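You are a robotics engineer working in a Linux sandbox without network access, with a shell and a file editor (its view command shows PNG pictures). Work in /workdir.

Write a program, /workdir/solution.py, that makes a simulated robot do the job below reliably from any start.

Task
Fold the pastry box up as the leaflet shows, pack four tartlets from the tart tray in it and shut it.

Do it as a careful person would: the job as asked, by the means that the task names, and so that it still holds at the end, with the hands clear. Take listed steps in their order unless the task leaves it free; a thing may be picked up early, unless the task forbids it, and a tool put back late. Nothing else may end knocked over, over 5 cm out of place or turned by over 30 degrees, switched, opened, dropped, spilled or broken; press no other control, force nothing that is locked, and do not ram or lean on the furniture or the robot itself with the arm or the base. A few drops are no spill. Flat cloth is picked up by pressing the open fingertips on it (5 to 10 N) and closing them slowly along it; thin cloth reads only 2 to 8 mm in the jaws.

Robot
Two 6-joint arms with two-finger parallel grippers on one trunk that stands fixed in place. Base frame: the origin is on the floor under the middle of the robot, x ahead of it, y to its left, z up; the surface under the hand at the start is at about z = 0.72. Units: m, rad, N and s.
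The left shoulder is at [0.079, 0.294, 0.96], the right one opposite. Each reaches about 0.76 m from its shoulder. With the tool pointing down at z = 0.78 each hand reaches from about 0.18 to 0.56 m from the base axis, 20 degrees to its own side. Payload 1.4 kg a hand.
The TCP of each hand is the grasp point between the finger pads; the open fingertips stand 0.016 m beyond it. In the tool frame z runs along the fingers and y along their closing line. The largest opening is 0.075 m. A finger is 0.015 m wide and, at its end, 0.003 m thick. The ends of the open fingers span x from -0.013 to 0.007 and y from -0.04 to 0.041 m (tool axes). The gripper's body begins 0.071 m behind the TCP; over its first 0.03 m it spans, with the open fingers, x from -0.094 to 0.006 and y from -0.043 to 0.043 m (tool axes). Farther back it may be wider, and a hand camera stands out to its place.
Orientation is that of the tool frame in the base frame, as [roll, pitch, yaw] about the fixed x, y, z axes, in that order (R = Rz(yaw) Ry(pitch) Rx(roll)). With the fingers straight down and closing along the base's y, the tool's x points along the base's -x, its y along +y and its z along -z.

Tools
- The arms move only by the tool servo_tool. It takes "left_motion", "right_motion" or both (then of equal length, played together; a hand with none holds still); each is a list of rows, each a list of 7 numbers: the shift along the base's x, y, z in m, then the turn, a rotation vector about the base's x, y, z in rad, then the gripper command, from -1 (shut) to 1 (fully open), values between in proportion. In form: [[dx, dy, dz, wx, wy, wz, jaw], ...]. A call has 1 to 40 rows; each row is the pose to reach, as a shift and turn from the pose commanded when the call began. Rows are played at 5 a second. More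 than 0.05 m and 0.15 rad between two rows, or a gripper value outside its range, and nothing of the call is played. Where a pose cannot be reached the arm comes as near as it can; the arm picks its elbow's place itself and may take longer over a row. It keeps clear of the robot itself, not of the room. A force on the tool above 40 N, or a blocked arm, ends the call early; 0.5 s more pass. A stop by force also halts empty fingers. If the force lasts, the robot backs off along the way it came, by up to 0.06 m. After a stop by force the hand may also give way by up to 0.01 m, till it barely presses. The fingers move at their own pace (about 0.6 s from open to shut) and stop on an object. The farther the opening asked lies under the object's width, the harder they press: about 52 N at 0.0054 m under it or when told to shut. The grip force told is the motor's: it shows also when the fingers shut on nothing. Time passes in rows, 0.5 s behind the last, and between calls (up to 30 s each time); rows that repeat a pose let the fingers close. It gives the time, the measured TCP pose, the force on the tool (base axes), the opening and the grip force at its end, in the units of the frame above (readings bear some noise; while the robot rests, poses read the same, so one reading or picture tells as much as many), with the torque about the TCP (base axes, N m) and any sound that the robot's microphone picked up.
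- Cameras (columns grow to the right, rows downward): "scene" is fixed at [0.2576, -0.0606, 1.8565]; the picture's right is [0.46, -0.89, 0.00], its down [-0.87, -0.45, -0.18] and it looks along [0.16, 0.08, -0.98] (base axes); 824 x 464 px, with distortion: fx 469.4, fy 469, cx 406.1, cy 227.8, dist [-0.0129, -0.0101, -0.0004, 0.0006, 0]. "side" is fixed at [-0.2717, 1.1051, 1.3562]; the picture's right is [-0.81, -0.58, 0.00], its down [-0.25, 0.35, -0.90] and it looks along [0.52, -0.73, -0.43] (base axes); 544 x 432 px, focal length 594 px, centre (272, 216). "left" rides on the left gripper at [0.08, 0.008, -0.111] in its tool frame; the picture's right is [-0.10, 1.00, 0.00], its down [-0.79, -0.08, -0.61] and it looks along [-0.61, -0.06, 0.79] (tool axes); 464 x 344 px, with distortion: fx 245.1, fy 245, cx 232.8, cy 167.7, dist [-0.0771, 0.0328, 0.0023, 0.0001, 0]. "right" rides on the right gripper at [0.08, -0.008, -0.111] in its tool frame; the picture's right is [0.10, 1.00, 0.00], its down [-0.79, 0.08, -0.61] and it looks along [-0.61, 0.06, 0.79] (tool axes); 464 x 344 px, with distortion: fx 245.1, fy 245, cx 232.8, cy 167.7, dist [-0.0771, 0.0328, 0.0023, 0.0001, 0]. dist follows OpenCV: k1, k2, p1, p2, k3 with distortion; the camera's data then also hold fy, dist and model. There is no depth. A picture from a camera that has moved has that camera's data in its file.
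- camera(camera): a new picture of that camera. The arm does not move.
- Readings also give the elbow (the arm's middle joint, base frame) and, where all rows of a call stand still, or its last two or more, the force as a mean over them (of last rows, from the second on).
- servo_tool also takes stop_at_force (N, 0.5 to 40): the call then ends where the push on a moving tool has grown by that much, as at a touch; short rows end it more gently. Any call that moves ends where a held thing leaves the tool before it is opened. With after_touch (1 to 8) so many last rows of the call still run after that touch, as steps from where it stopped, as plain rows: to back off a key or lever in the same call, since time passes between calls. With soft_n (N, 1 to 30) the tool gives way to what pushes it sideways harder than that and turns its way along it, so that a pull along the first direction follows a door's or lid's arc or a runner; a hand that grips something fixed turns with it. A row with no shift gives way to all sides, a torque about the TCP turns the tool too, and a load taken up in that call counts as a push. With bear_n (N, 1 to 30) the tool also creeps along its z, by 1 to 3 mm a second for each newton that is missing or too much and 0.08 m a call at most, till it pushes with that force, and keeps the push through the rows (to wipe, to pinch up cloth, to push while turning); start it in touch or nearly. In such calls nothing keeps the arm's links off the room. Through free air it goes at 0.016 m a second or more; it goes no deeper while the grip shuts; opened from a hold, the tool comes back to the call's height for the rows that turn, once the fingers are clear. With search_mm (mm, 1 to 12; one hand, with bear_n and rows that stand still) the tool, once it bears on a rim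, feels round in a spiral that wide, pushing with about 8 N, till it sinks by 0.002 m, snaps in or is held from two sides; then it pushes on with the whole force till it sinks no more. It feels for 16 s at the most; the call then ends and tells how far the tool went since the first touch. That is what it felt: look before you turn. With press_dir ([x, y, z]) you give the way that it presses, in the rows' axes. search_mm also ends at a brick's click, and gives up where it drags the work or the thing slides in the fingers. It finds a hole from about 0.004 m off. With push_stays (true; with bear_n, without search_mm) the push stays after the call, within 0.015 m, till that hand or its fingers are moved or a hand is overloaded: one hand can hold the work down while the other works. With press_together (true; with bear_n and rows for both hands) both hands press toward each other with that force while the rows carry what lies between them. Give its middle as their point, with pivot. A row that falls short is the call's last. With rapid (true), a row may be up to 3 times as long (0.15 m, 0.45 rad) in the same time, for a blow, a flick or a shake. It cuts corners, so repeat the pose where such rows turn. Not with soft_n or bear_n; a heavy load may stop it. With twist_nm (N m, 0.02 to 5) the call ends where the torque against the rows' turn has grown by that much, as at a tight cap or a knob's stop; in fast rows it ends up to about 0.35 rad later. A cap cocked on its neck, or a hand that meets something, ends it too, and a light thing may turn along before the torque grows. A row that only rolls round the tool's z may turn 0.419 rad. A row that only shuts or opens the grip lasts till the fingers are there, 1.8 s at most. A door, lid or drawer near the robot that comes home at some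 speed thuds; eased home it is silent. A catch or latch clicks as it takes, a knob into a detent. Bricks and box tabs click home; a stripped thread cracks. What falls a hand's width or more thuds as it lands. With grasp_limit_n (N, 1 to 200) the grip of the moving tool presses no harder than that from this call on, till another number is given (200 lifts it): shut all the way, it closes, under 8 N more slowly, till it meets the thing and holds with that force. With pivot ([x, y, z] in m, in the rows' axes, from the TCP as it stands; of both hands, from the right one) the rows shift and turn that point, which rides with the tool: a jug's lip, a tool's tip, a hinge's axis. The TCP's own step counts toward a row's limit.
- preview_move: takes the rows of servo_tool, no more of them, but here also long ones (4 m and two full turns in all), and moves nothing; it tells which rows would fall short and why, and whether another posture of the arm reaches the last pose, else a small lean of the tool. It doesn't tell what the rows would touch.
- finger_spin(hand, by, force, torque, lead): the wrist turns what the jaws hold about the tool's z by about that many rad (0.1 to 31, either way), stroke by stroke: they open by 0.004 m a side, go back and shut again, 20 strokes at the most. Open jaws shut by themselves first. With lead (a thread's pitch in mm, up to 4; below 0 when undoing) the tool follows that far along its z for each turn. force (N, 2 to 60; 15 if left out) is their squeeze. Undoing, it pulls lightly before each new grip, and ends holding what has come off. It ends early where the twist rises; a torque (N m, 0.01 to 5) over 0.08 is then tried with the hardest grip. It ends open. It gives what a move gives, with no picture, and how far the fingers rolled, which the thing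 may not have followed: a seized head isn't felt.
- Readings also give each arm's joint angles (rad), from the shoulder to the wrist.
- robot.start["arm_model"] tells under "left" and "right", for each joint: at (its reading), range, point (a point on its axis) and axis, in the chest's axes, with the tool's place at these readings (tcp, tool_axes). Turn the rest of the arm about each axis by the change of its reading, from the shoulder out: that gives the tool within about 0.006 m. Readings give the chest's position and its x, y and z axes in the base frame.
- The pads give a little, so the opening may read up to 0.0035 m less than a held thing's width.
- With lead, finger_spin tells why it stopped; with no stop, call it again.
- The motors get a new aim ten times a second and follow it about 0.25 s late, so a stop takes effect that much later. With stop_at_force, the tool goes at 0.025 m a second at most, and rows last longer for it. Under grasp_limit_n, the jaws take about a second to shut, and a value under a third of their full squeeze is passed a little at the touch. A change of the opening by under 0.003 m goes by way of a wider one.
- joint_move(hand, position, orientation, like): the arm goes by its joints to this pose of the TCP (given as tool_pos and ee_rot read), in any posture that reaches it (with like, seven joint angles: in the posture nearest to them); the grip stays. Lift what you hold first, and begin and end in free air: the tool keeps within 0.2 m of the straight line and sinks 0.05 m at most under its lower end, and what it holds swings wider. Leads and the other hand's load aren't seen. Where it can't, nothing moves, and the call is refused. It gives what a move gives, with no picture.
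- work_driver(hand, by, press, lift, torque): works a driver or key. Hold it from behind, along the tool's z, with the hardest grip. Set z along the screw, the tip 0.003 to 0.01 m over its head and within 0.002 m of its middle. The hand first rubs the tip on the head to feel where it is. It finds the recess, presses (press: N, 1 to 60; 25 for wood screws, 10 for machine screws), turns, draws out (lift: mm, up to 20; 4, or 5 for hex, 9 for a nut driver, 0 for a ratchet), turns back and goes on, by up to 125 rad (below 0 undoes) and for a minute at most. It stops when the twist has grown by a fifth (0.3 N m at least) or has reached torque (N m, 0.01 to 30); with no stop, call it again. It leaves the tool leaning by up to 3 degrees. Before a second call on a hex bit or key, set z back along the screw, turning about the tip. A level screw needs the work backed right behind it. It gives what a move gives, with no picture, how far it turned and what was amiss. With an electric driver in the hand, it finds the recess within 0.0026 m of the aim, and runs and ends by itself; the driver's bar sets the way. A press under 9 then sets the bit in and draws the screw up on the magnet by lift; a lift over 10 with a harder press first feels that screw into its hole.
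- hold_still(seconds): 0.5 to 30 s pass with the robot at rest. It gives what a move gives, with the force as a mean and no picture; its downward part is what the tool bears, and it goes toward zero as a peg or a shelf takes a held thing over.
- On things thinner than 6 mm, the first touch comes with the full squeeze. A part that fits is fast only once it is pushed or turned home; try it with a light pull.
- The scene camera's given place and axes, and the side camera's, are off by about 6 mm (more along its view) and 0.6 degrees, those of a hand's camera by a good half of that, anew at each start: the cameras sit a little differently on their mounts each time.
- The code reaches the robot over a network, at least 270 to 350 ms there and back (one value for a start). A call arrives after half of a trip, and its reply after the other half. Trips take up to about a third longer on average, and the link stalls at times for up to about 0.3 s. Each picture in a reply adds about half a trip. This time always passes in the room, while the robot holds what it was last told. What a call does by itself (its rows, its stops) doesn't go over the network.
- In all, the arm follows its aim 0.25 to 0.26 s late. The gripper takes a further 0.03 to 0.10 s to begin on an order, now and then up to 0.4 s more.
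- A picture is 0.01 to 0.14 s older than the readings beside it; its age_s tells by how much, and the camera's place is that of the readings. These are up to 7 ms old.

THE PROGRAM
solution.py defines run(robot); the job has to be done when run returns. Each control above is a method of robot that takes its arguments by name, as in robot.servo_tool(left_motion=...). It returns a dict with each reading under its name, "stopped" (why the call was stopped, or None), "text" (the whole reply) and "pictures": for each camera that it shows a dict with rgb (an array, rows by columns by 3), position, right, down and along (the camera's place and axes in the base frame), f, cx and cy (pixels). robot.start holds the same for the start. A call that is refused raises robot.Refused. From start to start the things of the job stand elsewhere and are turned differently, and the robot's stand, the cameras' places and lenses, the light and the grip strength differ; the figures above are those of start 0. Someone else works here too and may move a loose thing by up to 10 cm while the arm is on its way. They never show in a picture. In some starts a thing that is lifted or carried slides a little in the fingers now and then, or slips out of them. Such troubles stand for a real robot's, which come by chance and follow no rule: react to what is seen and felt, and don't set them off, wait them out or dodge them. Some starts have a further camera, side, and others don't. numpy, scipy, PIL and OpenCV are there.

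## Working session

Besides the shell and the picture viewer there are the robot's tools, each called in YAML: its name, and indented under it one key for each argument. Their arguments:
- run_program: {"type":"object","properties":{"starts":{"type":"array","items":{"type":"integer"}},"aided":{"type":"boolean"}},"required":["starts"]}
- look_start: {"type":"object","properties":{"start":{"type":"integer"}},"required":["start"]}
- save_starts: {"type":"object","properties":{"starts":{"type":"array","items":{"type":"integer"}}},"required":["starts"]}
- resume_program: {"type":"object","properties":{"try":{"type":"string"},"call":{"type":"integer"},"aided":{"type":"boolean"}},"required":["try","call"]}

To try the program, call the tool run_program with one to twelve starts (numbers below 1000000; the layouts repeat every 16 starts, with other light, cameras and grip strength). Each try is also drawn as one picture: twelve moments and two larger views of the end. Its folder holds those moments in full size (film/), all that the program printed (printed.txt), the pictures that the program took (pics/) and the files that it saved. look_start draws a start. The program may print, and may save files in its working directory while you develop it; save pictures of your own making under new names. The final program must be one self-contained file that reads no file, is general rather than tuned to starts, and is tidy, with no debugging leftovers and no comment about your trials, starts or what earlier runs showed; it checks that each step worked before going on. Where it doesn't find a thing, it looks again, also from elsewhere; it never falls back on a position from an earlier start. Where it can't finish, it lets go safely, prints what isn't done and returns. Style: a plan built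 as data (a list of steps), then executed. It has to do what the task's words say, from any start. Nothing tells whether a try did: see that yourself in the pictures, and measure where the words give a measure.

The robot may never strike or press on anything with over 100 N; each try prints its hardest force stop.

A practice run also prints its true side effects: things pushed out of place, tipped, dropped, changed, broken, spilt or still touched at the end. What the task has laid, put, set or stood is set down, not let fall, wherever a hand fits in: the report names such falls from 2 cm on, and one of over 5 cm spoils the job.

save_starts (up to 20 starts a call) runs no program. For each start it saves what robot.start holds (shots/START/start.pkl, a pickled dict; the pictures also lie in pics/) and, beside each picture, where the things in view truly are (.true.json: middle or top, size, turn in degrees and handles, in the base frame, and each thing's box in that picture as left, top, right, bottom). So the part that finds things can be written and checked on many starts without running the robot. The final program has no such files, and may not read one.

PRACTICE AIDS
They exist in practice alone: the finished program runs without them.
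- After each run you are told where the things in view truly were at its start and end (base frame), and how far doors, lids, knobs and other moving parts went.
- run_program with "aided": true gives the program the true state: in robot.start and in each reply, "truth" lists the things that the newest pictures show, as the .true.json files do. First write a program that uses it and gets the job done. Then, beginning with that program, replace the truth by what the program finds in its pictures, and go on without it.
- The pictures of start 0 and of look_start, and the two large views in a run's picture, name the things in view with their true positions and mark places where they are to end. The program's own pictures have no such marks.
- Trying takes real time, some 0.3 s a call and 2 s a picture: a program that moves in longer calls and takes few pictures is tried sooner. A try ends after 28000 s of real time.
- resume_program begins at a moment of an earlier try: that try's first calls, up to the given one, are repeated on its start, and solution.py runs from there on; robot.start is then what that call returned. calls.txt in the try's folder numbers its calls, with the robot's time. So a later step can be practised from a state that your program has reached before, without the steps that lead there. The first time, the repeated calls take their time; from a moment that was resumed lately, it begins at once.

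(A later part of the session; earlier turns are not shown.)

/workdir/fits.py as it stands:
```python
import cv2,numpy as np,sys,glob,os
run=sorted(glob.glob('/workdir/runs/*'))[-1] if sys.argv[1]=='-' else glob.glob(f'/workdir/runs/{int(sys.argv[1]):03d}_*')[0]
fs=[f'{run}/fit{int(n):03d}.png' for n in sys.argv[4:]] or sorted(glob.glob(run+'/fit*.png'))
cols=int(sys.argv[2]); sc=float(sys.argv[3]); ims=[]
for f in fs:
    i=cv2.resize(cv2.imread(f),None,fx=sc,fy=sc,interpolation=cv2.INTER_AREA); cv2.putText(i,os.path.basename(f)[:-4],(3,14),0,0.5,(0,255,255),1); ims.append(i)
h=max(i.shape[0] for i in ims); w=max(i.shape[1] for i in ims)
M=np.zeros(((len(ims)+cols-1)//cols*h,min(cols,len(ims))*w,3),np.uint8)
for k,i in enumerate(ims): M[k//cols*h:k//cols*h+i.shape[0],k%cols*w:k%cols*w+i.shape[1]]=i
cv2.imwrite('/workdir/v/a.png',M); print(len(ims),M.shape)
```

```bash
cd /workdir && ls && wc -l core.py steps.py dev.py solution.py mock.py fits.py && cat solution.py
```

```text
__pycache__
col.npy
core.py
dev.py
dv.py
fits.py
lib.py
mock.py
mont.py
pics
runs
shots
show.py
solution.py
start0
steps.py
t2.py
t3.py
t_cal.py
t_col.py
t_ekf.py
t_stiff.py
t_tip.py
v
vis.py
  564 core.py
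  153 steps.py
  142 dev.py
    8 solution.py
   49 mock.py
   10 fits.py
  926 total
import sys; sys.path.insert(0,'/workdir')
from dev import *
from steps import *
def cal(c):
    load(c,'cal6',False); c.park('right')
def run(robot):
    job=begin(robot,Job)
    play(job,[(cal,),(Job.drag,shift(390,190,720))]+[(Job.pinch_up,'LS')]*3+[(Job.pinch_up,'RS')]*3)
```

```bash
cd /workdir && cat core.py
```

```text
import copy
import itertools
from collections import namedtuple

import cv2
import numpy as np
from scipy.spatial.transform import Rotation

# Lengths are in mm and angles in degrees, except in the joint model and in the robot's calls.
TABLE = 720.0
CARD = 3.0
HANDS = ("left", "right")


class Failed(Exception):
    """A step could not be done."""


# ------------------------------------------------------------------ poses (4 x 4 matrices)

def shift(x=0.0, y=0.0, z=0.0):
    T = np.eye(4)
    T[:3, 3] = x, y, z
    return T


def turn(x=0.0, y=0.0, z=0.0):
    """The turn by a rotation vector."""
    T = np.eye(4)
    T[:3, :3] = cv2.Rodrigues(np.radians([x, y, z]).astype(float))[0]
    return T


def inverse(T):
    return np.linalg.inv(T)


def apply(T, points):
    return np.asarray(points, float) @ T[:3, :3].T + T[:3, 3]


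def turn_between(A, B):
    """The rotation vector that takes A's axes to B's."""
    return np.degrees(Rotation.from_matrix(B[:3, :3] @ A[:3, :3].T).as_rotvec())


def between(A, B, part):
    T = turn(*part * turn_between(A, B)) @ A
    T[:3, 3] = A[:3, 3] + part * (B[:3, 3] - A[:3, 3])
    return T


def unit(v):
    return v / (np.linalg.norm(v, axis=-1, keepdims=True) + 1e-12)


def sin(a):
    return np.sin(np.radians(a))


def cos(a):
    return np.cos(np.radians(a))


# ------------------------------------------------------------------ the arms

JOINT_LOW = np.degrees([-2.583, -1.536, 0.035, -1.536, 0.035, -2.059])
JOINT_HIGH = np.degrees([3.019, 2.059, 3.054, 1.536, 3.107, 2.059])
STIFFNESS = np.array([80, 80, 80, 10, 10, 10.0])  # N m / rad
FLANGE = np.array([44.0, 0.0, 166.3])
UPPER_ARM, FOREARM, WRIST = 264.0, 252.2, 74.0


def shoulder(hand):
    return np.array([60.0, 300.0 if hand == "left" else -300.0, 960.0])


def joints(hand, T):
    """The joint angles for a tool pose, and how far the arm is stretched."""
    w = apply(T, -FLANGE) - shoulder(hand)
    azimuth = np.degrees(np.arctan2(w[1], w[0]))
    Q = turn(z=-azimuth) @ T
    out = np.degrees(np.arctan2(Q[0, 2], -Q[2, 2]))
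    side = np.degrees(np.arcsin(np.clip(Q[1, 2], -1, 1)))
    r, v = np.hypot(w[0], w[1]) - 20 - WRIST * sin(out), w[2] + WRIST * cos(out)
    stretch = np.hypot(r, v)
    bend = np.degrees(np.arccos(np.clip(
        (stretch ** 2 - UPPER_ARM ** 2 - FOREARM ** 2) / (2 * UPPER_ARM * FOREARM), -1, 1)))
    lift = np.degrees(np.arctan2(r, v) - np.arctan2(FOREARM * sin(bend), UPPER_ARM + FOREARM * cos(bend)))
    elbow = bend + 13.76
    M = (turn(y=-out) @ turn(x=side) @ turn(y=180)).T[:3, :3] @ Q[:3, :3]
    roll = np.degrees(np.arctan2(M[1, 0], M[0, 0]))
    return np.array([azimuth, lift, elbow, 180 - lift - elbow - out, 90 + side, roll]), stretch


def links(hand, q):
    """The frames of the upper arm, forearm, wrist, hand and tool."""
    upper = shift(*shoulder(hand)) @ turn(z=q[0]) @ shift(20) @ turn(y=q[1])
    fore = upper @ shift(z=UPPER_ARM) @ turn(y=q[2] - 90)
    wrist = fore @ shift(245, 0, 60) @ turn(y=q[3] - 90)
    palm = wrist @ shift(z=-WRIST) @ turn(x=q[4] - 90)
    return upper, fore, wrist, palm, palm @ turn(y=180) @ turn(z=q[5]) @ shift(*FLANGE)


def margin(hand, T):
    """How far a pose lies within the arm's range: below 0 it is out of reach."""
    q, stretch = joints(hand, T)
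    return min((q - JOINT_LOW).min() - 2, (JOINT_HIGH - q).min() - 2, (508 - stretch) / 2)


def pushing(hand, T, force, point):
    """The pose to command so that the soft arm, standing at T, exerts a force at a point of the tool."""
    q = joints(hand, T)[0]
    tips = [apply(links(hand, q + dq)[-1], point) for dq in np.r_[[np.zeros(6)], 0.01 * np.eye(6)]]
    torque = (tips[1:] - tips[0]) / np.radians(0.01) / 1000 @ force
    return links(hand, q + np.degrees(torque / STIFFNESS))[-1] @ inverse(links(hand, q)[-1]) @ T


def loads(hand, q):
    """The weight's torque on the shoulder, elbow and two wrist joints, each near 1 at its largest."""
    upper, fore, wrist, palm, tool = links(hand, q)
    mass = apply(tool, [-40, 0, -110])

    def lever(frame, axis, point):
        return np.cross(point - frame[:3, 3], [0, 0, -1]) @ frame[:3, axis]
    return np.array([(0.5 * lever(upper, 1, fore[:3, 3]) + 0.5 * lever(upper, 1, mass)) / 300,
                     (0.5 * lever(fore, 1, wrist[:3, 3]) + 0.5 * lever(fore, 1, mass)) / 250,
                     lever(wrist, 1, mass) / 100, lever(palm, 0, mass) / 50])


# ------------------------------------------------------------------ the blank
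# Box frame: the origin is under the middle of the bottom, y points to the lid and z up.

def mirrored(outline):
    return [(-x, y) for x, y in outline][::-1]


def symmetric(half):
    return half + mirrored(half)


SIDE = [(81.5, -83), (118.5, -83), (118.5, 83), (81.5, 83)]
FRONT_EAR = [(84.5, -83), (84.5, -130), (106, -130), (117.5, -110), (117.5, -83)]
BACK_EAR = [(84.5, 83), (117.5, 83), (117.5, 107), (106, 127), (84.5, 127)]
WING = [(76.5, 128), (88, 135), (105, 160), (105, 268), (76.5, 279)]
PANELS = {  # name: parent, a point of the crease, its axis, outline
    "base": (None, None, None, symmetric([(81.5, -86.5), (81.5, 86.5)])),
    "RS": ("base", (81.5, 0), (0, -1), SIDE),
    "LS": ("base", (-81.5, 0), (0, 1), mirrored(SIDE)),
    "RFE": ("RS", (0, -83), (-1, 0), FRONT_EAR),
    "LFE": ("LS", (0, -83), (-1, 0), mirrored(FRONT_EAR)),
    "RBE": ("RS", (0, 83), (1, 0), BACK_EAR),
    "LBE": ("LS", (0, 83), (1, 0), mirrored(BACK_EAR)),
    "FW": ("base", (0, -86.5), (-1, 0), symmetric([(82, -123.5), (82, -86.5)])),
    "WT": ("FW", (0, -123.5), (-1, 0), symmetric([(78, -130.5), (78, -123.5)])),
    "IW": ("WT", (0, -130.5), (-1, 0), symmetric([(77, -166), (78, -130.5)])),
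    "BW": ("base", (0, 86.5), (1, 0), symmetric([(81, 86.5), (81, 123.5)])),
    "LID": ("BW", (0, 123.5), (1, 0), symmetric([(76.5, 123.5), (76.5, 286)])),
    "RW": ("LID", (76.5, 0), (0, -1), WING),
    "LW": ("LID", (-76.5, 0), (0, 1), mirrored(WING)),
    "TUCK": ("LID", (0, 286), (1, 0), symmetric([(72, 286), (60, 315)])),
}
NAMES = list(PANELS)
CREASES = NAMES[1:]
OUTLINES = [np.array(PANELS[name][3], float) for name in NAMES]


def panel_frames(angles):
    """For each panel, the pose that takes its points from the flat blank to the folded one."""
    frames = [np.eye(4)]
    for name, angle in zip(CREASES, angles):
        parent, point, axis, _ = PANELS[name]
        frames.append(frames[NAMES.index(parent)] @ shift(*point, CARD / 2) @ turn(*angle * np.array(axis))
                      @ shift(-point[0], -point[1], -CARD / 2))
    return np.array(frames)


def on_panels(frames, panel, points):
    return np.einsum("nij,nj->ni", frames[panel, :3, :3], points) + frames[panel, :3, 3]


def rim_samples():
    rows = []
    for k, outline in enumerate(OUTLINES):
        for a, b in zip(outline, np.roll(outline, -1, 0)):
            count = max(1, int(np.linalg.norm(b - a) / 4))
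            rows += [[k, *(a + (b - a) * (i + 0.5) / count), 0, *unit(b - a), 0] for i in range(count)]
    rows = np.array(rows)
    return rows[:, 0].astype(int), rows[:, 1:4], rows[:, 4:7]


RIM_PANEL, RIM_POINT, RIM_ALONG = rim_samples()
RIM_OUT = np.cross(RIM_ALONG, [0, 0, 1])
FACE_POINT = 0.7 * RIM_POINT + 0.3 * np.array([[*o.mean(0), 0] for o in OUTLINES])[RIM_PANEL]


def first_hit(frames, eye, rays):
    """The distance at which each ray meets the card, and the panel that it meets (-1: none)."""
    nearest, which = np.full(len(rays), np.inf), np.full(len(rays), -1)
    for k, outline in enumerate(OUTLINES):
        e, v = apply(inverse(frames[k]), eye), rays @ frames[k, :3, :3]
        sides = np.roll(outline, -1, 0) - outline
        for z in (0, CARD):
            s = (z - e[2]) / np.where(abs(v[:, 2]) < 1e-9, 1e-9, v[:, 2])
            q = (e[:2] + s[:, None] * v[:, :2])[:, None] - outline
            hit = (q[..., 1] * sides[:, 0] >= q[..., 0] * sides[:, 1]).all(1) & (s > 0) & (s < nearest)
            nearest[hit], which[hit] = s[hit], k
    return nearest, which


# ------------------------------------------------------------------ pictures

class View:
    """A picture with its camera's data, and the tool's read pose if a hand carries the camera."""

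    def __init__(self, camera, picture, tool=None):
        self.camera, self.tool, self.rgb = camera, tool, picture["rgb"]
        self.size = np.array(self.rgb.shape[1::-1])
        self.focal = np.array([picture["f"], picture.get("fy", picture["f"])])
        self.centre = np.array([picture["cx"], picture["cy"]])
        self.dist = np.array(picture.get("dist", np.zeros(5)), float)
        self.pose = shift(*1000 * np.array(picture["position"]))
        u, _, vt = np.linalg.svd(np.array([picture["right"], picture["down"], picture["along"]]).T)
        self.pose[:3, :3] = u @ vt
        self.smooth = cv2.GaussianBlur(self.rgb.astype(np.float32), (0, 0), 0.7)
        log = np.log(self.smooth + 4)
        self.red, self.yellow = log[..., 0] - log[..., 1], log[..., 1] - log[..., 2]

    def pixels(self, points):
        """Where points, given in the camera's axes, show in the picture."""
        x, y = np.moveaxis(points[..., :2] / np.maximum(points[..., 2:], 1), -1, 0)
        k1, k2, p1, p2, k3 = self.dist
        r = np.minimum(x * x + y * y, 2.0)
        g = 1 + k1 * r + k2 * r ** 2 + k3 * r ** 3
        return np.stack([x * g + 2 * p1 * x * y + p2 * (r + 2 * x * x),
                         y * g + 2 * p2 * x * y + p1 * (r + 2 * y * y)], -1) * self.focal + self.centre

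    def shows(self, points, border=4):
        uv = self.pixels(points)
        return (uv > border).all(-1) & (uv < self.size - 1 - border).all(-1) & (points[..., 2] > 20)


def sample(image, uv):
    uv = uv.astype(np.float32)
    return cv2.remap(image, uv[..., 0], uv[..., 1], cv2.INTER_LINEAR, borderValue=0)


def card_map(view, frames):
    """+1 on card, -1 on the background, 0 where a dark hand hides it; frames are in the camera's axes."""
    points = on_panels(frames, RIM_PANEL, FACE_POINT)
    u, v = view.pixels(points[view.shows(points)]).round().astype(int).T
    red, warm, green = view.red, view.red + view.yellow, view.smooth[..., 1]
    seed = (warm[v, u] > 0.25) & (red[v, u] > 0.04) & (green[v, u] > 20)
    if seed.sum() < 10:
        return np.zeros_like(red)
    red0, warm0, green0 = (np.median(m[v[seed], u[seed]]) for m in (red, warm, green))
    card = np.clip(np.minimum.reduce([(red - red0 + 0.09) / 0.05, (warm - warm0 + 0.24) / 0.12,
                                      (red0 + 0.25 - red) / 0.07]), -1, 1)
    dark = np.clip((0.72 * green0 - green) / (0.12 * green0), 0, 1)
    return np.where(card < 0, card * (1 - dark), card).astype(np.float32)


def silhouette(view, frames):
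    """The card's outline against the background: panels, points on them, pixels and outward normals."""
    eye = np.array([inverse(F)[:3, 3] for F in frames])[RIM_PANEL]
    points = RIM_POINT.copy()
    points[:, 2] = np.where((((eye - points) * RIM_OUT).sum(1) > 0) == (eye[:, 2] > CARD / 2), 0, CARD)
    X = on_panels(frames, RIM_PANEL, points)
    along, out = (on_panels(frames, RIM_PANEL, points + d) - X for d in (RIM_ALONG, RIM_OUT))
    side = unit(np.cross(X, along))
    side *= np.sign((side * out).sum(1))[:, None]
    uv = view.pixels(X)
    normal = unit(view.pixels(X + 0.1 * along) - uv)[:, ::-1] * [1, -1]
    normal *= np.sign(((view.pixels(X + 0.1 * side) - uv) * normal).sum(1))[:, None]
    keep = np.flatnonzero(view.shows(X))
    for gap in (1.5, 4):
        keep = keep[first_hit(frames, np.zeros(3), unit(X[keep]) + side[keep] * gap / view.focal[0])[1] < 0]
    return RIM_PANEL[keep], points[keep], uv[keep], normal[keep]


def find_edges(card, uv, normal, reach):
    """The step from card to background along each normal: its pixel, whether found, whether in view."""
    steps = np.arange(-reach - 4, reach + 4.1, 0.5)
    profile = sample(card, uv[:, None] + steps[:, None] * normal[:, None])
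    total = np.c_[np.zeros(len(uv)), np.cumsum(profile, 1)]
    j = np.arange(8, len(steps) - 8)
    inner, outer = (total[:, j] - total[:, j - 8]) / 8, (total[:, j + 9] - total[:, j + 1]) / 8
    best = np.arange(len(uv)), (inner - outer - 0.3 * (steps[j] / reach) ** 2).argmax(1)
    return (uv + steps[j][best[1]][:, None] * normal, (inner[best] > 0.3) & (outer[best] < -0.3),
            abs(profile).mean(1) > 0.6)


def coarse_shift(view, card, frames, reach=80):
    """The shift in the picture that best lays the model over the card map."""
    step = 4
    u, v = np.meshgrid(*(np.arange(-reach, n + reach, step) for n in view.size))
    rays = np.c_[(np.c_[u.ravel(), v.ravel()] - view.centre) / view.focal, np.ones(u.size)]
    inside = (first_hit(frames, np.zeros(3), rays)[1] >= 0).reshape(u.shape).astype(np.float32)
    model = 2 * inside - cv2.dilate(inside, np.ones((15, 15)))
    score = cv2.matchTemplate(model, np.ascontiguousarray(card[::step, ::step]), cv2.TM_CCORR)
    return reach - step * np.array(cv2.minMaxLoc(score)[3])


def find_fingertip(view, uv, half=16, zoom=4):
    """The pixel of a dark fingertip near uv, or None if it doesn't stand out."""
    u, v = np.round(uv).astype(int)
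    grey = cv2.GaussianBlur(view.rgb[v - half:v + half, u - half:u + half].astype(np.float32).mean(2), (0, 0), 0.5)
    grey = cv2.resize(grey, None, fx=zoom, fy=zoom, interpolation=cv2.INTER_CUBIC)
    dark, light = np.percentile(grey[-6 * zoom:], 10), np.percentile(grey[:half * zoom], 40)
    if light < 1.6 * dark or np.percentile(grey[:4 * zoom], 3) < (dark + light) / 2:
        return None
    labels = cv2.connectedComponents((grey < (dark + light) / 2).astype(np.uint8))[1]
    y, x = np.nonzero(labels == np.bincount(labels[-1], minlength=2)[1:].argmax() + 1)
    top = y < y.min() + 2.5 * zoom
    return (np.array([x[top].mean(), y[top].mean()]) + 0.5) / zoom - 0.5 + [u - half, v - half]


# ------------------------------------------------------------------ what is known

class Belief:
    """A Kalman filter over the errors of arms and cameras, the box's pose and its creases' angles."""

    PARTS = {  # name: mean, standard deviation
        **{hand + " joints": ([0] * 6, [2, 1.5, 2, 2.5, 2, 2.5]) for hand in HANDS},
        **{hand + " sag": ([0.9, 1.5, 0.5, 0.3], [0.8, 0.8, 0.6, 0.5]) for hand in HANDS},
        **{hand: ([0] * 6, [2.5] * 3 + [0.35] * 3) for hand in HANDS},
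        "scene": ([0] * 6, [6, 6, 9] + [0.6] * 3),
        "play": ([0] * 6, [0.15, 0.1, 0.1, 0.2, 0.3, 0.3]),
        "box": ([0] * 3, [8, 8, 3]),
        **{name: ([0], [0.2]) for name in CREASES},
    }

    def __init__(self):
        ends = np.cumsum([len(mean) for mean, _ in self.PARTS.values()])
        self.at = {name: np.arange(end - len(part[0]), end) for (name, part), end in zip(self.PARTS.items(), ends)}
        self.x = np.concatenate([mean for mean, _ in self.PARTS.values()]).astype(float)
        self.cov = np.diag(np.concatenate([spread for _, spread in self.PARTS.values()]) ** 2)

    def __getitem__(self, name):
        return self.x[self.at[name]].squeeze()[()]

    def spread(self, name):
        return np.sqrt(np.diag(self.cov)[self.at[name]]).squeeze()[()]

    def expect(self, name, value, spread):
        """Replace what is known of a part."""
        i = self.at[name]
        self.x[i], self.cov[i], self.cov[:, i] = value, 0, 0
        self.cov[i, i] = np.square(spread)

    def loosen(self, name, spread):
        self.cov[self.at[name], self.at[name]] += np.square(spread)

    def box(self):
        x, y, yaw = self["box"]
        return shift(x, y, TABLE) @ turn(z=yaw)

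    def panels(self):
        return self.box() @ panel_frames(self.x[-len(CREASES):])

    def true(self, hand, read):
        """Where a tool truly is that reads this pose."""
        q = joints(hand, read)[0]
        error = self[hand + " joints"] + self["play"] + np.r_[0, self[hand + " sag"] * loads(hand, q), 0]
        return links(hand, q + error)[-1] @ inverse(links(hand, q)[-1]) @ read

    def read(self, hand, true):
        """What a tool reads that truly is at this pose."""
        read = true
        for _ in range(4):
            read = read @ inverse(self.true(hand, read)) @ true
        return read

    def mount(self, view):
        """The camera's pose on its tool or, for a fixed one, in the room."""
        error = self[view.camera]
        pose = view.pose if view.tool is None else inverse(view.tool) @ view.pose
        return pose @ shift(*error[:3]) @ turn(*error[3:])

    def eye(self, view):
        return self.mount(view) if view.tool is None else self.true(view.camera, view.tool) @ self.mount(view)

    def correct(self, prior, names, residuals, noise, scale):
        """One step of an iterated, robust update from the prior state; returns the covariance after it."""
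        index = np.concatenate([self.at[name] for name in names])
        e, slopes = residuals(), []
        for i in index:
            self.x[i] += 0.01
            slopes.append((residuals() - e) / 0.01)
            self.x[i] -= 0.01
        J = np.array(slopes).T
        weighted = J.T / (1 + (e / scale) ** 2) ** 2 / noise ** 2
        gain = self.cov[:, index] @ np.linalg.inv(np.eye(len(index)) + weighted @ J @ self.cov[np.ix_(index, index)])
        self.x = prior - gain @ weighted @ (e - J @ (self.x - prior)[index])
        return self.cov - gain @ weighted @ J @ self.cov[index]

    def see_fingers(self, view, opening):
        """Learn from the fingertips in a hand's picture how its camera sits."""
        tips = np.array([[5, side * (opening / 2 + 2.4), 16] for side in (-1, 1)])

        def pixels():
            return view.pixels(apply(inverse(self.mount(view)), tips))
        found = [find_fingertip(view, uv) for uv in pixels()]
        if any(uv is None for uv in found):
            return False
        prior = self.x.copy()
        for _ in range(2):
            cov = self.correct(prior, [view.camera], lambda: (pixels() - found).ravel(), 1.2, 15)
        self.cov = cov
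        return True

    def see_box(self, view, wide=False):
        """Fit the card's outline to a picture. Returns the share of it that fits; a poor fit is dropped."""
        prior, names = self.x.copy(), [view.camera, "box"] + CREASES
        if view.tool is not None:
            names += [view.camera + " joints", view.camera + " sag", "play"]

        def frames():
            return inverse(self.eye(view)) @ self.panels()
        card, share = card_map(view, frames()), 0.0
        if wide:
            panel, points, uv, _ = silhouette(view, frames())
            aim = uv + coarse_shift(view, card, frames())
            for _ in range(2 if len(uv) else 0):
                self.correct(prior, names, lambda: (view.pixels(on_panels(frames(), panel, points)) - aim).ravel(), 30, 99)
        for reach in (30, 20, 20, 12, 8, 5, 3) if wide else (20, 12, 8, 5, 3):
            panel, points, uv, normal = silhouette(view, frames())
            if len(uv) < 15:
                break
            edge, found, in_view = find_edges(card, uv, normal, reach)
            if found.sum() < 15:
                break

            def residuals():
                return ((view.pixels(on_panels(frames(), panel, points)) - edge) * normal).sum(1)[found]
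            for _ in range(2):
                cov = self.correct(prior, names, residuals, max(2.0, 0.4 * reach), max(1.2, 0.3 * reach))
        else:
            share = (abs(residuals()) < 1.5).sum() / max((in_view | found).sum(), 25)
        self.debug = dict(play=self["play"].copy(), n=len(uv), found=int(found.sum()) if len(uv) >= 15 else 0, eye=self.eye(view))
        if share < 0.5:
            self.x = prior
        else:
            self.cov = cov
            self.expect("play", *self.PARTS["play"])
            if view.tool is not None:
                self.loosen(view.camera + " joints", 0.06)
        return share


# ------------------------------------------------------------------ driving the robot

def finger(side, opening, x=0.0):
    """The end of a finger's inner face in the tool frame; side is the sign of its y."""
    return np.array([x, side * opening / 2, 16.0])


def tool(at, heading, roll=0.0, pitch=0.0, point=finger(0, 0)):
    """The tool pose that puts one of its points at a place.

    The camera's side faces the heading; the top leans by roll to the tool's +y and by pitch to the camera's side.
    """
    return shift(*at) @ turn(z=heading) @ turn(x=roll) @ turn(y=pitch) @ turn(x=180) @ shift(*-point)


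# A leg of a path ends at a pose, with an opening (None: as before) and a force exerted at a tool point.
Leg = namedtuple("Leg", "pose jaw push point", defaults=(None, (0, 0, 0), (0, 0, 16)))


class Cell:
    """The robot and what is known of the room. Poses are true ones, in the box frame."""

    def __init__(self, robot):
        self.robot, self.reply, self.belief = robot, robot.start, Belief()
        self.aim = {hand: self.reading(hand) for hand in HANDS}
        self.mounts = {hand: inverse(self.aim[hand]) @ View(hand, robot.start["pictures"][hand]).pose
                       for hand in HANDS if hand in robot.start["pictures"]}
        self.trim = {hand: np.zeros(6) for hand in HANDS}
        self.goal = {hand: None for hand in HANDS}
        self.jaw = {hand: min(75.0, self.opening(hand)) for hand in HANDS}

    def reading(self, hand):
        T = shift(*1000 * np.array(self.reply[hand + "_tool_pos"]))
        T[:3, :3] = Rotation.from_euler("xyz", self.reply[hand + "_ee_rot"]).as_matrix()
        return T

    def opening(self, hand):
        return 1000 * self.reply[hand + "_gripper_width"]

    def force(self, hand):
        return np.array(self.reply[hand + "_contact_force"]) @ self.belief.box()[:3, :3]

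    def pose(self, hand):
        return inverse(self.belief.box()) @ self.belief.true(hand, self.reading(hand))

    def command(self, hand, leg):
        box = self.belief.box()
        read = pushing(hand, self.belief.read(hand, box @ leg.pose), box[:3, :3] @ leg.push, leg.point)
        T = turn(*self.trim[hand][3:]) @ read
        T[:3, 3] = read[:3, 3] + self.trim[hand][:3]
        return T

    def move(self, speed=150, **paths):
        """Play the hands' paths together, leg by leg. Returns whether they ran to their ends."""
        options = {key: paths.pop(key) for key in list(paths) if key not in HANDS}
        rows = {hand: [] for hand in paths}
        last = {hand: (self.aim[hand], self.jaw[hand]) for hand in paths}
        for i in range(max(map(len, paths.values()))):
            ends = {}
            for hand, path in paths.items():
                leg = path[min(i, len(path) - 1)]
                leg = self.goal[hand] = Leg(*leg) if isinstance(leg, tuple) else Leg(leg)
                ends[hand] = self.command(hand, leg), last[hand][1] if leg.jaw is None else leg.jaw
            count = 1 + int(max(max(np.linalg.norm((ends[h][0] - last[h][0])[:3, 3]) * 5 / speed,
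                                    np.linalg.norm(turn_between(last[h][0], ends[h][0])) / min(8, 2 + speed / 12))
                                for h in paths))
            for hand in paths:
                (A, a), (B, b) = last[hand], ends[hand]
                rows[hand] += [(between(A, B, k / count), a + (b - a) * k / count) for k in range(1, count + 1)]
            last = ends
        for first in range(0, len(rows[hand]), 40):
            if not self.play({hand: rows[hand][first:first + 40] for hand in rows}, options):
                return False
        return True

    def play(self, rows, options):
        motions = {hand + "_motion": [[*map(float, (T - self.aim[hand])[:3, 3] / 1000),
                                       *map(float, np.radians(turn_between(self.aim[hand], T))),
                                       float(np.clip(jaw / 37.5 - 1, -1, 1))] for T, jaw in rows[hand]]
                   for hand in rows}
        self.reply = self.robot.servo_tool(**motions, **options)
        done = not self.reply["stopped"] and "out of reach" not in self.reply["text"]
        for hand in rows:
            self.aim[hand], self.jaw[hand] = rows[hand][-1]
            if not done:
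                self.aim[hand], self.trim[hand] = self.reading(hand), np.zeros(6)
        return done

    def lag(self, hand):
        """How far the tool falls short of its goal: shift and turn in the room's axes."""
        want, has = self.belief.read(hand, self.belief.box() @ self.goal[hand].pose), self.reading(hand)
        return np.r_[(want - has)[:3, 3], turn_between(has, want)]

    def settle(self, *hands, within=1.2):
        """Trim the commands of hands in free air till they are at their goals."""
        for _ in range(3):
            off = [h for h in hands if np.linalg.norm(self.lag(h)[:3]) > within or np.linalg.norm(self.lag(h)[3:]) > 1.5]
            if not off:
                return
            for hand in off:
                self.trim[hand] = np.clip(self.trim[hand] + self.lag(hand), -12, 12)
            self.move(**{hand: [self.goal[hand]] for hand in off})

    def view(self, camera):
        """A new picture, taken at rest."""
        for _ in range(3):
            self.reply = {**self.reply, **self.robot.camera(camera=camera)}
            view = View(camera, self.reply["pictures"][camera])
            if camera in HANDS:
                view.tool = view.pose @ inverse(self.mounts[camera])
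            if view.tool is None or np.linalg.norm((view.tool - self.reading(camera))[:3, 3]) < 1.5:
                break
            self.reply = self.robot.hold_still(seconds=0.5)
        return view
```

```bash
cd /workdir && cat steps.py
```

```text
from core import *
from dev import dbg, aid  # DEV


# ------------------------------------------------------------------ the job

def grip(frames, panel, point, back, flip):
    """The tool pose that holds a panel with its fingertips at a point; back is the way from there to the wrist."""
    T = shift(*point, CARD / 2)
    T[:3, 1], T[:3, 2] = (0, 0, flip), (-cos(back), -sin(back), 0)
    T[:3, 0] = np.cross(T[:3, 1], T[:3, 2])
    return frames[NAMES.index(panel)] @ T @ shift(*-finger(0, 0))


def about(point, x=0.0, y=0.0, z=0.0):
    return shift(*point) @ turn(x, y, z) @ shift(*-np.array(point))


class Job(Cell):
    """The steps of the job."""

    def frames(self, **angles):
        return panel_frames([angles.get(name, self.belief[name]) for name in CREASES])

    def slack(self, hand, path):
        """The least margin of reach along a path."""
        legs = [Leg(*leg) if isinstance(leg, tuple) else Leg(leg) for leg in path]
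        return min(min(margin(hand, self.command(hand, leg)), margin(hand, self.command(hand, Leg(leg.pose))))
                   for leg in legs)

    def choose(self, path, options, enough=6):
        """The first option (a hand and more arguments of path) that is well in reach, else the best one."""
        tried = []
        for option in options:
            tried.append((self.slack(option[0], path(*option[1:])), option))
            if tried[-1][0] >= enough:
                break
        slack, best = max(tried, key=lambda trial: trial[0])
        print(f"choose {best} slack {slack:.0f}")  # DEV
        return best

    def travel(self, hand, pose, jaw=None, over=80.0):
        """Go to a pose through the air, with the fingertips above a height on the way."""
        box = self.belief.box()
        ends = [T @ shift() for T in (self.pose(hand), pose)]
        for T in ends:
            T[2, 3] = max(T[2, 3], over + 16)
        q0, q1 = (joints(hand, box @ T)[0] for T in ends)
        parts = np.linspace(0, 1, 2 + int(abs(q1 - q0).max() / 25))[1:-1]
        way = [inverse(box) @ links(hand, q0 + part * (q1 - q0))[-1] for part in parts]
        for T in way:
            T[2, 3] = max(T[2, 3], over + 16)
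        self.trim[hand] *= 0
        self.move(220, **{hand: [ends[0], *way, (ends[1], jaw), pose]}, grasp_limit_n=200)

    def park(self, hand):
        self.travel(hand, inverse(self.belief.box()) @ tool([280, 430 if hand == "left" else -330, 930], 180), 75)

    def inspect(self, hand, **guesses):
        """Look at the box from where a hand is. Creases that may have moved come with guesses of their angles."""
        self.belief.loosen("box", [10, 10, 3])
        view, fits = self.view(hand), []
        guesses = aid(self, view, guesses)  # DEV
        for wide in (False, True):
            for angles in itertools.product(*guesses.values()):
                belief = copy.deepcopy(self.belief)
                for name, angle in zip(guesses, angles):
                    belief.expect(name, angle, 15)
                fits.append((belief.see_box(view, wide), belief))
            share, belief = max(fits, key=lambda fit: fit[0])
            if share > 0.7:
                break
        if share >= 0.5:
            self.belief = belief
        dbg(self, f"see {share:.2f} " + " ".join(f"{n} {self.belief[n]:.0f}~{self.belief.spread(n):.0f}" for n in guesses), view=view)  # DEV
        return share >= 0.5

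    def drag(self, goal):
        """Slide the flat blank to a place with two fingertips pressed on its bottom."""
        def path(lean):
            start = self.leaning(hand, [0, 0, 2], 180, lean)
            end = inverse(self.belief.box()) @ goal
            along = unit(end[:3, 3])
            return [shift(z=12) @ start, start, (start, None, (0, 0, -7))] + [
                (between(np.eye(4), end, part) @ start, None, (0, 0, -7) + 3 * along) for part in (0.1, 0.5, 1)]
        hand = "left"
        _, lean = self.choose(path, [(hand, lean) for lean in (0, 10, 20, 30)])
        self.travel(hand, shift(z=50) @ path(lean)[0], 70)
        self.inspect(hand)
        self.move(60, **{hand: path(lean)})
        dbg(self, "dragged", hand)  # DEV
        moved = self.pose(hand) @ inverse(path(lean)[1])
        self.move(100, **{hand: [self.pose(hand), shift(z=70) @ self.pose(hand)]})
        self.carried(moved)
        self.inspect(hand)

    def carried(self, moved):
        """The box has been moved by this much."""
        box = self.belief.box() @ moved
        yaw = self.belief["box"][2] + np.degrees(np.arctan2(moved[1, 0], moved[0, 0]))
        self.belief.expect("box", [*box[:2, 3], yaw], [15, 15, 8])

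    def leaning(self, hand, at, heading, lean):
        """A tool pose whose top leans toward its own shoulder."""
        way = unit((apply(inverse(self.belief.box()), shoulder(hand)) - at)[:2])
        return shift(*at) @ turn(-lean * way[1], lean * way[0]) @ tool([0, 0, 0], heading)

    def pinch_up(self, name):
        """Raise a side: one finger pins its crease, the other takes its edge, and the hand rolls inward."""
        s = np.sign(PANELS[name][1][0])

        def tips(jaw, heading):
            return [finger(side * (-s if heading == 90 else s), jaw) for side in (1, -1)]

        def leg(x, z, lean, jaw, press, heading, pitch, y):
            inner, outer = tips(jaw, heading)
            pose = shift(s * x, y, z) @ turn(y=-s * lean) @ tool([0, 0, 0], heading, 0, pitch, inner)
            return Leg(pose, jaw, (0, 0, -press), inner if lean > 0 else outer if lean < -7 else finger(0, 0))

        def squeeze(lean, jaw, x=79):
            return leg(x, -1, lean, jaw, np.interp(lean, [25, 50], [23, 14]) if jaw > 10 else 6, *how)._replace(jaw=0)
        hand, top, *how = self.choose(
            lambda top, *how: [leg(70, 55, -3, 58, 0, *how), leg(70, 0, -8, 58, 23, *how), leg(79, 0, top, 30, 14, *how)],
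            [(hand, top, heading, pitch, y) for top in (48, 40, 32, 26) for pitch in (0, 10, -10, 20, -20)
             for y in (0, -50, 50) for hand in HANDS for heading in (90, 270)], 4)
        self.travel(hand, leg(70, 55, -3, 58, 0, *how).pose, 58, over=55)
        self.inspect(hand)
        self.move(**{hand: [leg(70, 12, 1, 58, 0, *how)]})
        self.settle(hand)
        self.move(60, **{hand: [leg(70, 3, 1, 58, 0, *how)]})
        heights = []
        for tip, (z, lean) in zip(tips(58, how[0]), ((-1, 1), (4, -8))):
            self.move(200, **{hand: [leg(70, z, lean, 58, 20, *how)]})
            heights.append(apply(self.pose(hand), tip)[2])
            dbg(self, f"felt {heights[-1]:.1f} {turn_between(leg(0, 0, 0, 0, 0, *how).pose, self.pose(hand))[1]:.1f}", hand)  # DEV
        lean = np.clip(np.degrees((heights[1] - heights[0]) / 58) - 0.5, -6.5, -1)
        self.move(200, **{hand: [leg(70, -1, lean, 58, 23, *how)]})
        dbg(self, f"level {lean:.1f} {turn_between(leg(0, 0, 0, 0, 0, *how).pose, self.pose(hand))[1]:.1f}", hand)  # DEV
        self.move(40, **{hand: [squeeze(lean, 48, 70)] * 3}, grasp_limit_n=16)
        dbg(self, "closed", hand)  # DEV
        for i in range(8):
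            jaw = self.opening(hand)
            end = np.interp(jaw, [10, 28], [25, top])
            if abs(lean - end) < 3:
                break
            leans = lean + np.clip(end - lean, -14, 14) * np.array([0.5, 1])
            self.move(200, **{hand: [squeeze(a, jaw, np.clip(119 - jaw, 70, 79)) for a in leans]}, grasp_limit_n=24 if i else 16)
            lean = leans[-1]
            dbg(self, f"rolled {turn_between(leg(0, 0, 0, 0, 0, *how).pose, self.pose(hand))[1]:.0f}", hand)  # DEV
        self.move(200, **{hand: [leg(79, 3, lean, self.opening(hand) + 5, 0, *how), leg(72, 6, lean, 60, 0, *how)]}, grasp_limit_n=200)
        self.move(100, **{hand: [leg(72 - 50 * sin(lean), 55, lean, 70, 0, *how)]})
        self.travel(hand, leg(30, 60, 0, 75, 0, *how).pose, 75, over=55)
        self.inspect(hand, **{name: (10, 35, 60, 90)})
```

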